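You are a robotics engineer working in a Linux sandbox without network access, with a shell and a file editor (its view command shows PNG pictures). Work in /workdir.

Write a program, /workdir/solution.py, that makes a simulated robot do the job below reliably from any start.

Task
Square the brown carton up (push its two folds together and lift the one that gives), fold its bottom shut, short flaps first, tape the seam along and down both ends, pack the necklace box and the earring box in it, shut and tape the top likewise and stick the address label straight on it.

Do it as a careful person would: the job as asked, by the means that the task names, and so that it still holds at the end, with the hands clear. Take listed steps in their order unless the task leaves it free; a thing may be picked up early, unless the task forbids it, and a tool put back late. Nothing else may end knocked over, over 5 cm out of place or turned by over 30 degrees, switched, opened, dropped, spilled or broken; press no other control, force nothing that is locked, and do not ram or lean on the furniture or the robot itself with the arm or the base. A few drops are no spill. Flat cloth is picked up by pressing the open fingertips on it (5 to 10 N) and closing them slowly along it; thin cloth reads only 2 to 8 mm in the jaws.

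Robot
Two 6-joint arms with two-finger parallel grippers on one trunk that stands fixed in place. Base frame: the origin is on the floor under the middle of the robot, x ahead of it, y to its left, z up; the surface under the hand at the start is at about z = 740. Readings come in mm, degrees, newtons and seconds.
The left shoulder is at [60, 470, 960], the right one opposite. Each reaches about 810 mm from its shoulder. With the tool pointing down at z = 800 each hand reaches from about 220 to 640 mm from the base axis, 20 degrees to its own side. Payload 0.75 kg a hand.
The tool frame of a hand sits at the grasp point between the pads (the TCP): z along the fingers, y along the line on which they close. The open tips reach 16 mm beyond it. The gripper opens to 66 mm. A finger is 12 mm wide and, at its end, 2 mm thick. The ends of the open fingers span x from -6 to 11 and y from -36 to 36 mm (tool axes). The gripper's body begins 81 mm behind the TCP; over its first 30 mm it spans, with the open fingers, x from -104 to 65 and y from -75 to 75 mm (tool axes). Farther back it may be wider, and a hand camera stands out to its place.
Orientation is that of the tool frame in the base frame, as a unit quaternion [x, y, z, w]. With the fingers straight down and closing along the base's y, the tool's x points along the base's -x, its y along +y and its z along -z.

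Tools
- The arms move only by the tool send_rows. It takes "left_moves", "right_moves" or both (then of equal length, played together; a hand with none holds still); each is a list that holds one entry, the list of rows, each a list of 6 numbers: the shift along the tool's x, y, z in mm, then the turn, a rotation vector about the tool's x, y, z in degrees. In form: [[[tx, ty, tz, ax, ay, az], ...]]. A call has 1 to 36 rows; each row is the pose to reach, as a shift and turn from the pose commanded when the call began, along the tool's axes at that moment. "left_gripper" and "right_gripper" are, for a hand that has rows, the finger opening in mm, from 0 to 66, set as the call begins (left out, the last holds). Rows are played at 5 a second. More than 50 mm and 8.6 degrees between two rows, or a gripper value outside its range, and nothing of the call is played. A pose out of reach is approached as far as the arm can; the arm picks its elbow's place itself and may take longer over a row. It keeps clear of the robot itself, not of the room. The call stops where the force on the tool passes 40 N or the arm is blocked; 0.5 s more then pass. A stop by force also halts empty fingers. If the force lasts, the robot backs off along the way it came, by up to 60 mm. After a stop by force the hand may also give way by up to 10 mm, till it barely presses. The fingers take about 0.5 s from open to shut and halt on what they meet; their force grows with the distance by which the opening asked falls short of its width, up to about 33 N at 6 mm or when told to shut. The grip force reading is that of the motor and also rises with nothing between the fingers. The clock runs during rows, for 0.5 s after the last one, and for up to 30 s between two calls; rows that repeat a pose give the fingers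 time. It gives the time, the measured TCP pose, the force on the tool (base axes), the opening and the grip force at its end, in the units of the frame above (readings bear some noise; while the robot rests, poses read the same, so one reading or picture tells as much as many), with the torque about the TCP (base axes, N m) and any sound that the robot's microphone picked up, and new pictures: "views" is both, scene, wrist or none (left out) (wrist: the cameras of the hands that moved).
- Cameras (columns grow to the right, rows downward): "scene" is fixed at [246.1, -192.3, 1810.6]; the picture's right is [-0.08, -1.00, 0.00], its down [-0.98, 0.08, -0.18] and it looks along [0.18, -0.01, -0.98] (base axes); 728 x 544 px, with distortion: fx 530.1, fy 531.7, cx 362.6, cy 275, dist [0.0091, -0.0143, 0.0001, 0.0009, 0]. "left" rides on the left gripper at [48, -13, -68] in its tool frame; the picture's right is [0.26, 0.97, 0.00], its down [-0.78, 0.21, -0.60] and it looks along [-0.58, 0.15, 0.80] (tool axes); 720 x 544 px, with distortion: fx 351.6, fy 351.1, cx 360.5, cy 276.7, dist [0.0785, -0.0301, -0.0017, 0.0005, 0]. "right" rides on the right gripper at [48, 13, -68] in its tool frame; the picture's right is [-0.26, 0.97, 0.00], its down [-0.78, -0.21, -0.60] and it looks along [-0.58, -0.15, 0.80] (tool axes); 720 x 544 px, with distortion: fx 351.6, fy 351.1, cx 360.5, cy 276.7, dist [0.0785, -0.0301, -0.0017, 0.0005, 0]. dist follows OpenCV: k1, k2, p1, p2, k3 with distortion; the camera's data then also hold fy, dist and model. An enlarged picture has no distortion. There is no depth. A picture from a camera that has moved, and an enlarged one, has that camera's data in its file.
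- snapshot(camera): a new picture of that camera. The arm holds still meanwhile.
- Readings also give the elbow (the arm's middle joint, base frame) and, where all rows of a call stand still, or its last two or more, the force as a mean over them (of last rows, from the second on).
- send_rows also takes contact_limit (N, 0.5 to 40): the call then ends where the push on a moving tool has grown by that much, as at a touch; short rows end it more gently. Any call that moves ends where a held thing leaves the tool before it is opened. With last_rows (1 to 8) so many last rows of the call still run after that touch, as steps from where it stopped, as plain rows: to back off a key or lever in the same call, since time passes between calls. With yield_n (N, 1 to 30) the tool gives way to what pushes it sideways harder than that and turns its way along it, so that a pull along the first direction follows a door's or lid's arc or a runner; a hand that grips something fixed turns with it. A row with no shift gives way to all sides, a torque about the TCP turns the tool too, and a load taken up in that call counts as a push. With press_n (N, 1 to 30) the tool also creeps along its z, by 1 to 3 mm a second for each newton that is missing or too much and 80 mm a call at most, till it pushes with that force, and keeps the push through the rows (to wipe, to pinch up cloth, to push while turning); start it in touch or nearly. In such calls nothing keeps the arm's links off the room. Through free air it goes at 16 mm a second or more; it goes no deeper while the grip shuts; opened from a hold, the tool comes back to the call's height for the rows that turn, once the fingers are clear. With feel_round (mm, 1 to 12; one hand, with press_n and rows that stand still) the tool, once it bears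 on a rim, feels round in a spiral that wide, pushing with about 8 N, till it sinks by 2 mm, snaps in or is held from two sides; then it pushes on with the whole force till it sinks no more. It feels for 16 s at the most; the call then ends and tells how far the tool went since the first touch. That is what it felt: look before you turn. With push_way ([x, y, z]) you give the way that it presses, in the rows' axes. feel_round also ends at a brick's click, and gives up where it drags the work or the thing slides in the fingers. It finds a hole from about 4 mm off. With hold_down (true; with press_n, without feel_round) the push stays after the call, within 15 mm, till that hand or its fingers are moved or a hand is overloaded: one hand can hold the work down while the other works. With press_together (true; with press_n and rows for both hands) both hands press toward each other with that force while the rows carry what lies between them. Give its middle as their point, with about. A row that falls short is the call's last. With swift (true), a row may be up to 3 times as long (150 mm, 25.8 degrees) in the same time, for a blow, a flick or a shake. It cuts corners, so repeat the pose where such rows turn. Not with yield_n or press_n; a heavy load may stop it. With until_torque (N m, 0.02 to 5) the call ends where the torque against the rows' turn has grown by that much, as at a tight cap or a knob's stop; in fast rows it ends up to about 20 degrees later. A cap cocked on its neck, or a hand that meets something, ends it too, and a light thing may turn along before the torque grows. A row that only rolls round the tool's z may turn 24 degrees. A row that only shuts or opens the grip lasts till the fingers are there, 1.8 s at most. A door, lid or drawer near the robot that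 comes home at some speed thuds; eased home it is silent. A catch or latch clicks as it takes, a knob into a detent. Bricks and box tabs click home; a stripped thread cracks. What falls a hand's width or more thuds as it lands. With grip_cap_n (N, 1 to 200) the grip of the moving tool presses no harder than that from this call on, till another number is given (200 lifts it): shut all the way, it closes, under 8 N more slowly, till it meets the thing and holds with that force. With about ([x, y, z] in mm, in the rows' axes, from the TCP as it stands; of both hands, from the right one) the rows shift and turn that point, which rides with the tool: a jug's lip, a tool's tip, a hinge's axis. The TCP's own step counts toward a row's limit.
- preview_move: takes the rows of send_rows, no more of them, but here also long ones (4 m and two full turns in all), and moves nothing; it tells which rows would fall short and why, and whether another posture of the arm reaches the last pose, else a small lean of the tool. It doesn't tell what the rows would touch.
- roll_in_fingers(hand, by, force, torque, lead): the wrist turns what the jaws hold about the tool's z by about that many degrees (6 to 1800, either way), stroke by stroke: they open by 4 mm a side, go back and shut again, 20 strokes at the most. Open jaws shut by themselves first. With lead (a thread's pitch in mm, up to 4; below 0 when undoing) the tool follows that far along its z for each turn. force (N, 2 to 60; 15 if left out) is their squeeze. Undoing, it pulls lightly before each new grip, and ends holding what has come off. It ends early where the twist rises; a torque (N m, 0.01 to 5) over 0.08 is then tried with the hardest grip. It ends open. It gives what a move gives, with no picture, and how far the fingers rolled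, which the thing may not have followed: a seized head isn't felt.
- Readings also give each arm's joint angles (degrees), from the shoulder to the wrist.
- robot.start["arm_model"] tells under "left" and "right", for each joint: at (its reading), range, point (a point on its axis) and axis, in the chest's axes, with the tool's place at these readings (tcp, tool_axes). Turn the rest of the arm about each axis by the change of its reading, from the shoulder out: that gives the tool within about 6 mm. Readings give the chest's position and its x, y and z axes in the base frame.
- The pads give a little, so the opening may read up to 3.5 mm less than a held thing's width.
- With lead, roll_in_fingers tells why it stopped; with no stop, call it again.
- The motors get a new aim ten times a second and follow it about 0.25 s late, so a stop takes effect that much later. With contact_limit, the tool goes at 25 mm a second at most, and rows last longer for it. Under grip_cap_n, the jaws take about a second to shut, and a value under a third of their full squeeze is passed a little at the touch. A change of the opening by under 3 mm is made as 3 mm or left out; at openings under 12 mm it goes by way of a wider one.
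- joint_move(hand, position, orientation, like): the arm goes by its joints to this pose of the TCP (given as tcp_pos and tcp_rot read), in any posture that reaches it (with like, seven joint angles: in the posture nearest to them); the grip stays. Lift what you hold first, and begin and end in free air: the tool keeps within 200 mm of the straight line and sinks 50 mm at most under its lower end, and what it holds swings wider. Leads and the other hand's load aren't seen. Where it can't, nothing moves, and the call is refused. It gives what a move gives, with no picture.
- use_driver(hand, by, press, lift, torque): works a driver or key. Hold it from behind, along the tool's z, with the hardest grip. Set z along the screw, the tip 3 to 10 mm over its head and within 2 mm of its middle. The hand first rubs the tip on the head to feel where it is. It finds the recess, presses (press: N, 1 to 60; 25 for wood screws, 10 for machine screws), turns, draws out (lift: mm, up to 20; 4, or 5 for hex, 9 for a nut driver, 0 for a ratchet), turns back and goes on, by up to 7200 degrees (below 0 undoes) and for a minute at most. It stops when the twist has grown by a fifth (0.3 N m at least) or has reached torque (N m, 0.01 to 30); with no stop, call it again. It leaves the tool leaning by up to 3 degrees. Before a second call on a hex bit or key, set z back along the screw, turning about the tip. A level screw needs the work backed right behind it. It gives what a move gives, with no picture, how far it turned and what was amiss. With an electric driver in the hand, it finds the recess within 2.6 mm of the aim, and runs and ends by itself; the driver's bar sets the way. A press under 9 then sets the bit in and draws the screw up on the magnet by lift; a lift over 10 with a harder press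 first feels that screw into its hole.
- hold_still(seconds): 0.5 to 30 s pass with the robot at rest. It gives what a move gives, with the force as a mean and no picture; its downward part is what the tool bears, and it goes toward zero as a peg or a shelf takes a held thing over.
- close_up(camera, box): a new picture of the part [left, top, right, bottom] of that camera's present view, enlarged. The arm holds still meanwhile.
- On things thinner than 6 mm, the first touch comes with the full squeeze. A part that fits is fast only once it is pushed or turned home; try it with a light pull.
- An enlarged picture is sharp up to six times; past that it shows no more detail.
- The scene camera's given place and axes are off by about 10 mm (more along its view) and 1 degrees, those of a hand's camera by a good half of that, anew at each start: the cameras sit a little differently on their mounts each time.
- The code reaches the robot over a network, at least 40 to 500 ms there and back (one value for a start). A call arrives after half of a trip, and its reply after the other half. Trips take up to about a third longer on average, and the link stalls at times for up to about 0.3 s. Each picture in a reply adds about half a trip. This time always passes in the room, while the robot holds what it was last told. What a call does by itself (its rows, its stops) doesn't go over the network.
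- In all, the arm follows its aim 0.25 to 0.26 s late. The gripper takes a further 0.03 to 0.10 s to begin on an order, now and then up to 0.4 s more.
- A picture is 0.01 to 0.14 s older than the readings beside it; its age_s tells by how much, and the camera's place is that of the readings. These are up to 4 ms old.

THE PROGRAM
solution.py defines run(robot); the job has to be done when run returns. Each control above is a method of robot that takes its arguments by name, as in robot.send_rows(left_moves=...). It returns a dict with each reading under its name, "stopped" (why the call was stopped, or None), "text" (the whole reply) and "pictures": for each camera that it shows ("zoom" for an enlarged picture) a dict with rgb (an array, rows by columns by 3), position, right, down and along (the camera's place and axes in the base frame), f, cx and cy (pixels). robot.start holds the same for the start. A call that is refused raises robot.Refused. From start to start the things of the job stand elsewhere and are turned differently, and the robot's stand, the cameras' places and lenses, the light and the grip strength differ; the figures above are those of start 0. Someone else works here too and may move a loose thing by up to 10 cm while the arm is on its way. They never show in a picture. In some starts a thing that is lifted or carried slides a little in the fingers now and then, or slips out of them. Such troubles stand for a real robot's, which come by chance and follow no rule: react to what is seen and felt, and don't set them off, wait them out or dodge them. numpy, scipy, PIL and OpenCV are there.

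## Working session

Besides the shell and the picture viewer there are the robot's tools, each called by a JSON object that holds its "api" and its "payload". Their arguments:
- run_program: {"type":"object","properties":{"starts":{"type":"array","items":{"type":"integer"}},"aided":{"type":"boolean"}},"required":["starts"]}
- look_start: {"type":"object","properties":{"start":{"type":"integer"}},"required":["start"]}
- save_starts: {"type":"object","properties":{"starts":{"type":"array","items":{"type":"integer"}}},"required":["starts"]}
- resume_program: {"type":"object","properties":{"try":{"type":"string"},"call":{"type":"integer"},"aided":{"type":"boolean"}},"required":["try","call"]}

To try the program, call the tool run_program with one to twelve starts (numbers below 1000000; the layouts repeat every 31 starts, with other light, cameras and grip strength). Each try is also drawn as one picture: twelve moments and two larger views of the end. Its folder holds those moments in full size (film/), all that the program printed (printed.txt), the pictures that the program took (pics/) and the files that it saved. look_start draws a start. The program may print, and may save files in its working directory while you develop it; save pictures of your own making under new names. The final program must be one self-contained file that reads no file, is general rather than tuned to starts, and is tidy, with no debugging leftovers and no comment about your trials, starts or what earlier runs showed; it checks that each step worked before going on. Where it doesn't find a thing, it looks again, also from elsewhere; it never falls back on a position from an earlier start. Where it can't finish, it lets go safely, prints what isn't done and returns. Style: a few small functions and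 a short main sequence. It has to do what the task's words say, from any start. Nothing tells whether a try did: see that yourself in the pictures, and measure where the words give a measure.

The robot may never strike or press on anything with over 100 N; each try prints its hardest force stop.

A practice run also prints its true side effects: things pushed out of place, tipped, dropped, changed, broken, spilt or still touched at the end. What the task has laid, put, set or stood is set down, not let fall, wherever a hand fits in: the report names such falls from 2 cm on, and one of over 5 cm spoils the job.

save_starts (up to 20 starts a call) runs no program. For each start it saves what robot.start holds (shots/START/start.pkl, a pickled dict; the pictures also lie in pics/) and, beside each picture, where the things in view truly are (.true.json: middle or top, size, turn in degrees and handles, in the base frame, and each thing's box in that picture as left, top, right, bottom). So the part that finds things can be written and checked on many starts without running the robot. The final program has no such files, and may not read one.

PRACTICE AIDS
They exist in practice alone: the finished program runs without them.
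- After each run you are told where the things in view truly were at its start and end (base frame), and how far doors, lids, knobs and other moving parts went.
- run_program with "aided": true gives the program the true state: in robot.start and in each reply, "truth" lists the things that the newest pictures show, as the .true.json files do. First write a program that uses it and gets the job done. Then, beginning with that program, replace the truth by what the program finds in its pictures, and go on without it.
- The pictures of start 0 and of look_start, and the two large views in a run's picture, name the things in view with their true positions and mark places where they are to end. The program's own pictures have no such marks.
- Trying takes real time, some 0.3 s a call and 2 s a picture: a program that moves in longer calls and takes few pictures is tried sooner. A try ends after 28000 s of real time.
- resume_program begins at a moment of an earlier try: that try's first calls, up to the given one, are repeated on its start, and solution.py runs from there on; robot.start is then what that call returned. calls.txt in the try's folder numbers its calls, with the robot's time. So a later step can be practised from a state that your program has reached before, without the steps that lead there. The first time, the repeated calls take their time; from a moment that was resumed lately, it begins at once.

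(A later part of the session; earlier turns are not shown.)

View /workdir/pics/a.png

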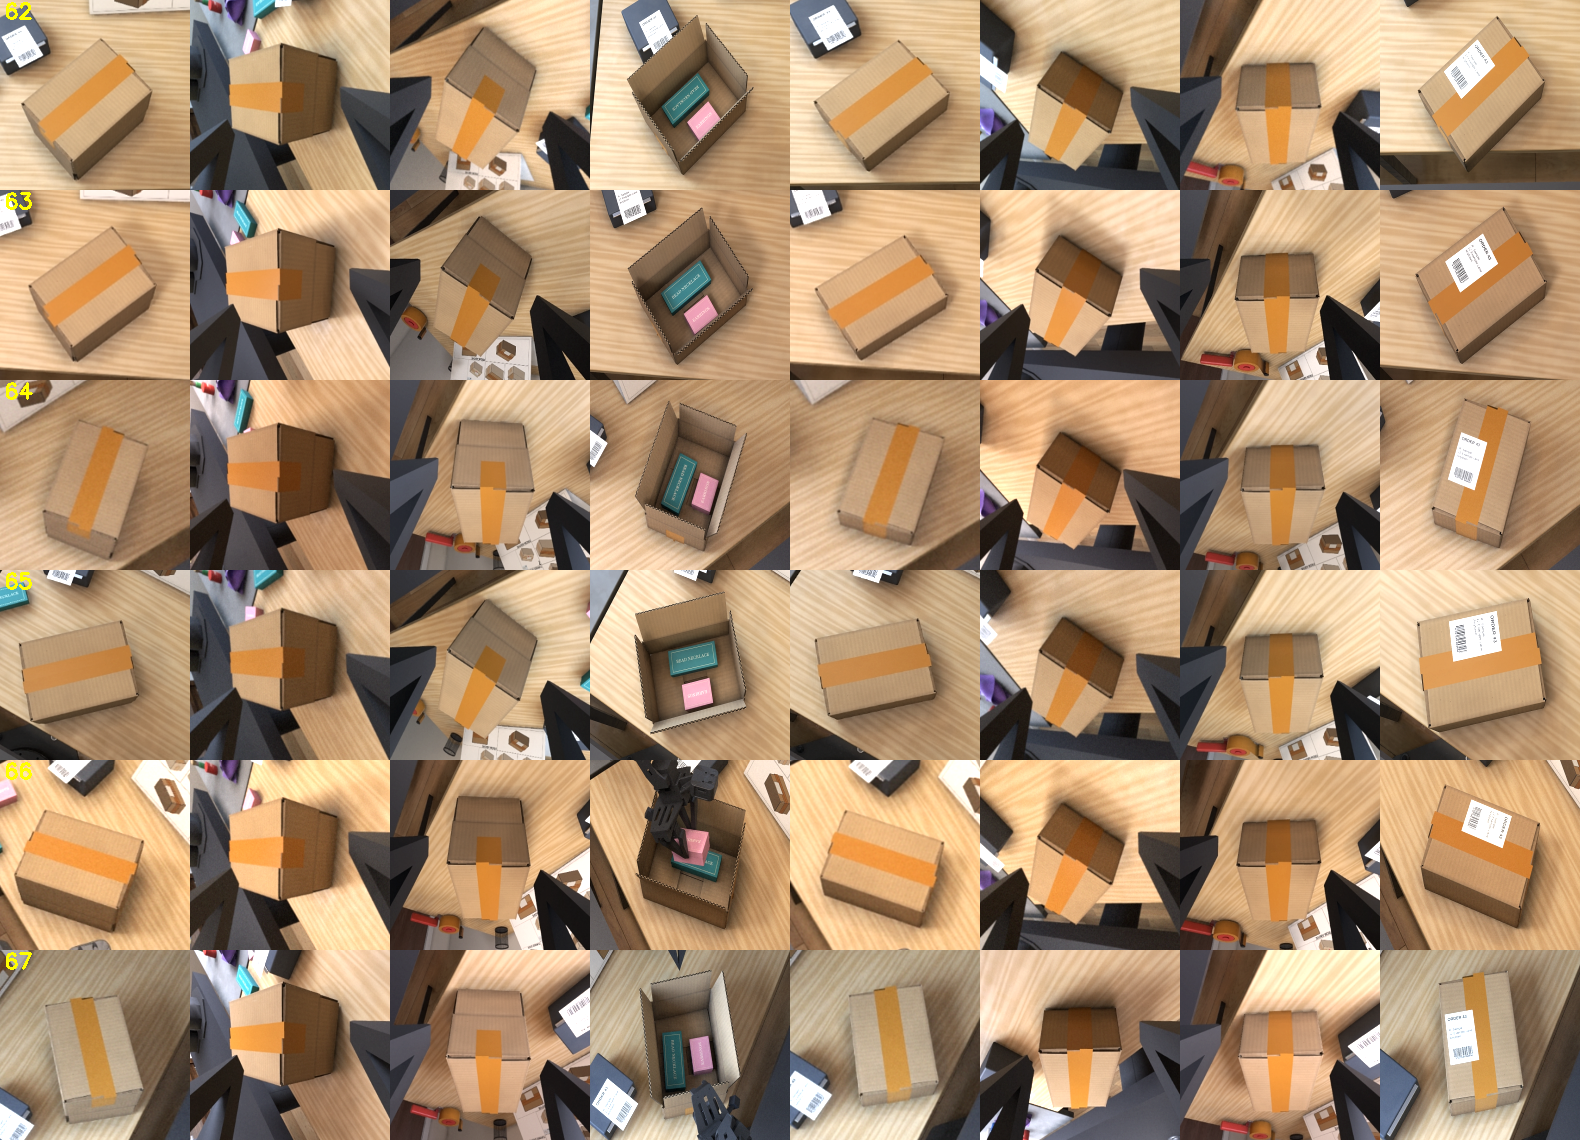

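View /workdir/pics/b.png

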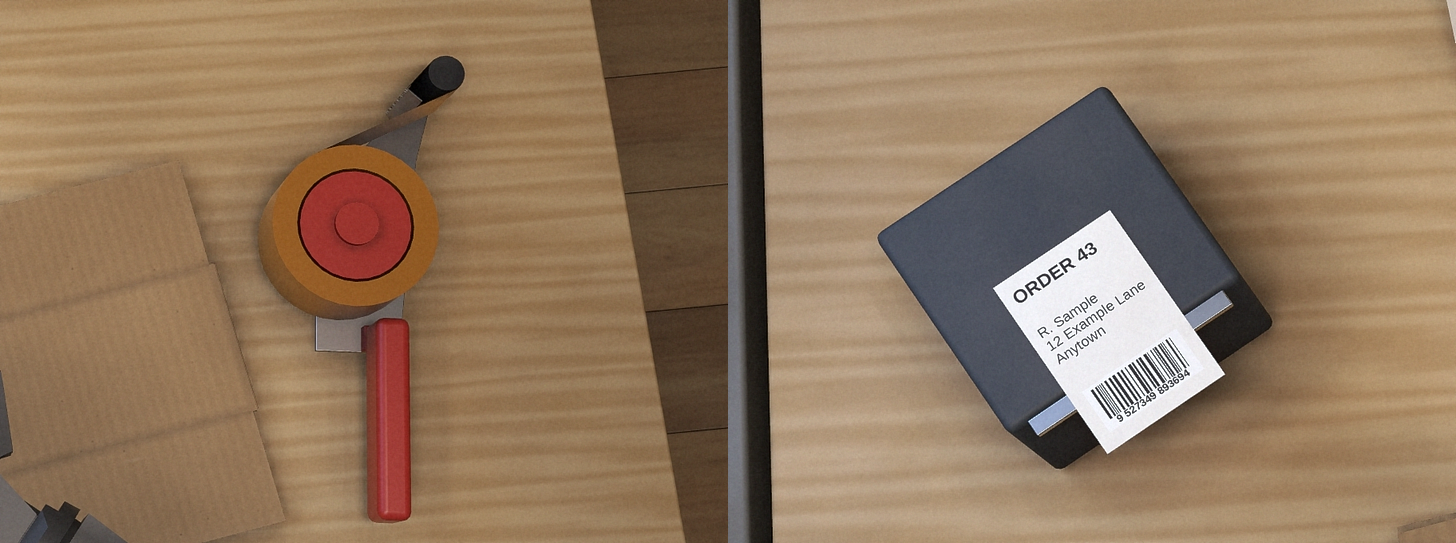

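```bash
cd /workdir && cat dev/sheet.py && ls && md5sum solution.py sol_106.py
```

```text
import sys,glob,cv2,json,numpy as np
def pics(d): return sorted(glob.glob(d+'/pics/*.png'),key=lambda f:(int(f.split('/')[-1].split('_')[0]),f))
kind=lambda f:f.split('_')[-1][:-4]
def cell(f,crop=None,size=(200,190),gain=1.25):
    im=cv2.imread(f); h,w=im.shape[:2]
    if crop: im=im[int(h*crop[1]):int(h*crop[3]),int(w*crop[0]):int(w*crop[2])]
    return cv2.convertScaleAbs(cv2.resize(im,size,interpolation=cv2.INTER_AREA),alpha=gain)
def scene_crop(f,c=(410,-60,850),r=190):
    j=json.load(open(f[:-4]+'.json')); im=cv2.imread(f); d=np.array(c)-j['position']; z=d@j['along']
    u,v,s=j['cx']+j['f']*(d@j['right'])/z,j['cy']+j['f']*(d@j['down'])/z,j['f']*r/z
    return cv2.convertScaleAbs(cv2.resize(cv2.getRectSubPix(im,(int(2*s),int(2*s)),(u,v)),(190,190)),alpha=1.2)
def row(d):
    P=pics(d); K=[kind(f) for f in P]
    checks=[i for i in range(len(P)-4) if K[i:i+5]==['scene','left','right','right','left']]
    high=lambda f:json.load(open(f[:-4]+'.json'))['position'][2]>1500
    z=lambda i:json.load(open(P[i+3][:-4]+'.json'))['position'][2]
    bottom=[i for i in checks if z(i)>z(checks[0])-30][-1]; top=checks[-1]
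    best=None
    for i in range(bottom,top):
        if K[i]=='zoom' and high(P[i]):
            hsv=cv2.cvtColor(cv2.imread(P[i]),cv2.COLOR_BGR2HSV); h,w=hsv.shape[:2]; hsv=hsv[h//4:-h//4,w//4:-w//4]
            teal=((abs(hsv[...,0]-90.)<15)&(hsv[...,1]>70)).mean(); pink=((hsv[...,0]>150)&(hsv[...,1]>35)&(hsv[...,2]>70)).mean()
            if best is None or min(teal,pink)>best[0]: best=(min(teal,pink),i)
    last=[f for f,k in zip(P,K) if k=='zoom' and high(f)][-2]
    c=(.2,.05,.8,.7)
    ims=[scene_crop(P[bottom],(400,-90,920)),cell(P[bottom+3],c),cell(P[bottom+4],c),cell(P[best[1]]),scene_crop(P[top],(400,-40,845)),cell(P[top+3],c),cell(P[top+4],c),cell(last)]
    out=np.hstack(ims); cv2.putText(out,d.split('start')[-1],(4,18),0,.7,(0,255,255),2); return out
run=sys.argv[1]; ds=[f'/workdir/runs/{run}_start{s}' for s in sys.argv[3:]]
cv2.imwrite(f'/workdir/pics/{sys.argv[2]}.png',np.vstack([row(d) for d in ds]))
__pycache__
dev
lg
mk
mkr
mks
mont.py
out
pics
runs
shots
show
sol_106.py
solution.py
src
src_089
src_090
src_091
src_092
src_093
src_094
src_100
src_103
src_104
src_106
start0
summ.py
14eeef94864d6c92ea5fff298253b1c2  solution.py
14eeef94864d6c92ea5fff298253b1c2  sol_106.py
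```

```bash
cd /workdir && sed -i "s|    high=lambda f:json.load(open(f\[:-4\]+'.json'))\['position'\]\[2\]>1500|    ref=np.array(json.load(open([f for f,k in zip(P,K) if k=='scene'][0][:-4]+'.json'))['position']); high=lambda f:np.linalg.norm(np.array(json.load(open(f[:-4]+'.json'))['position'])-ref)<5|" dev/sheet.py && python3 dev/sheet.py 106 b 68 69 70 71 72 73 && ls -la pics/b.png
```

```text
-rw-r--r-- 1 agent agent 2952849 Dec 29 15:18 pics/b.png
```

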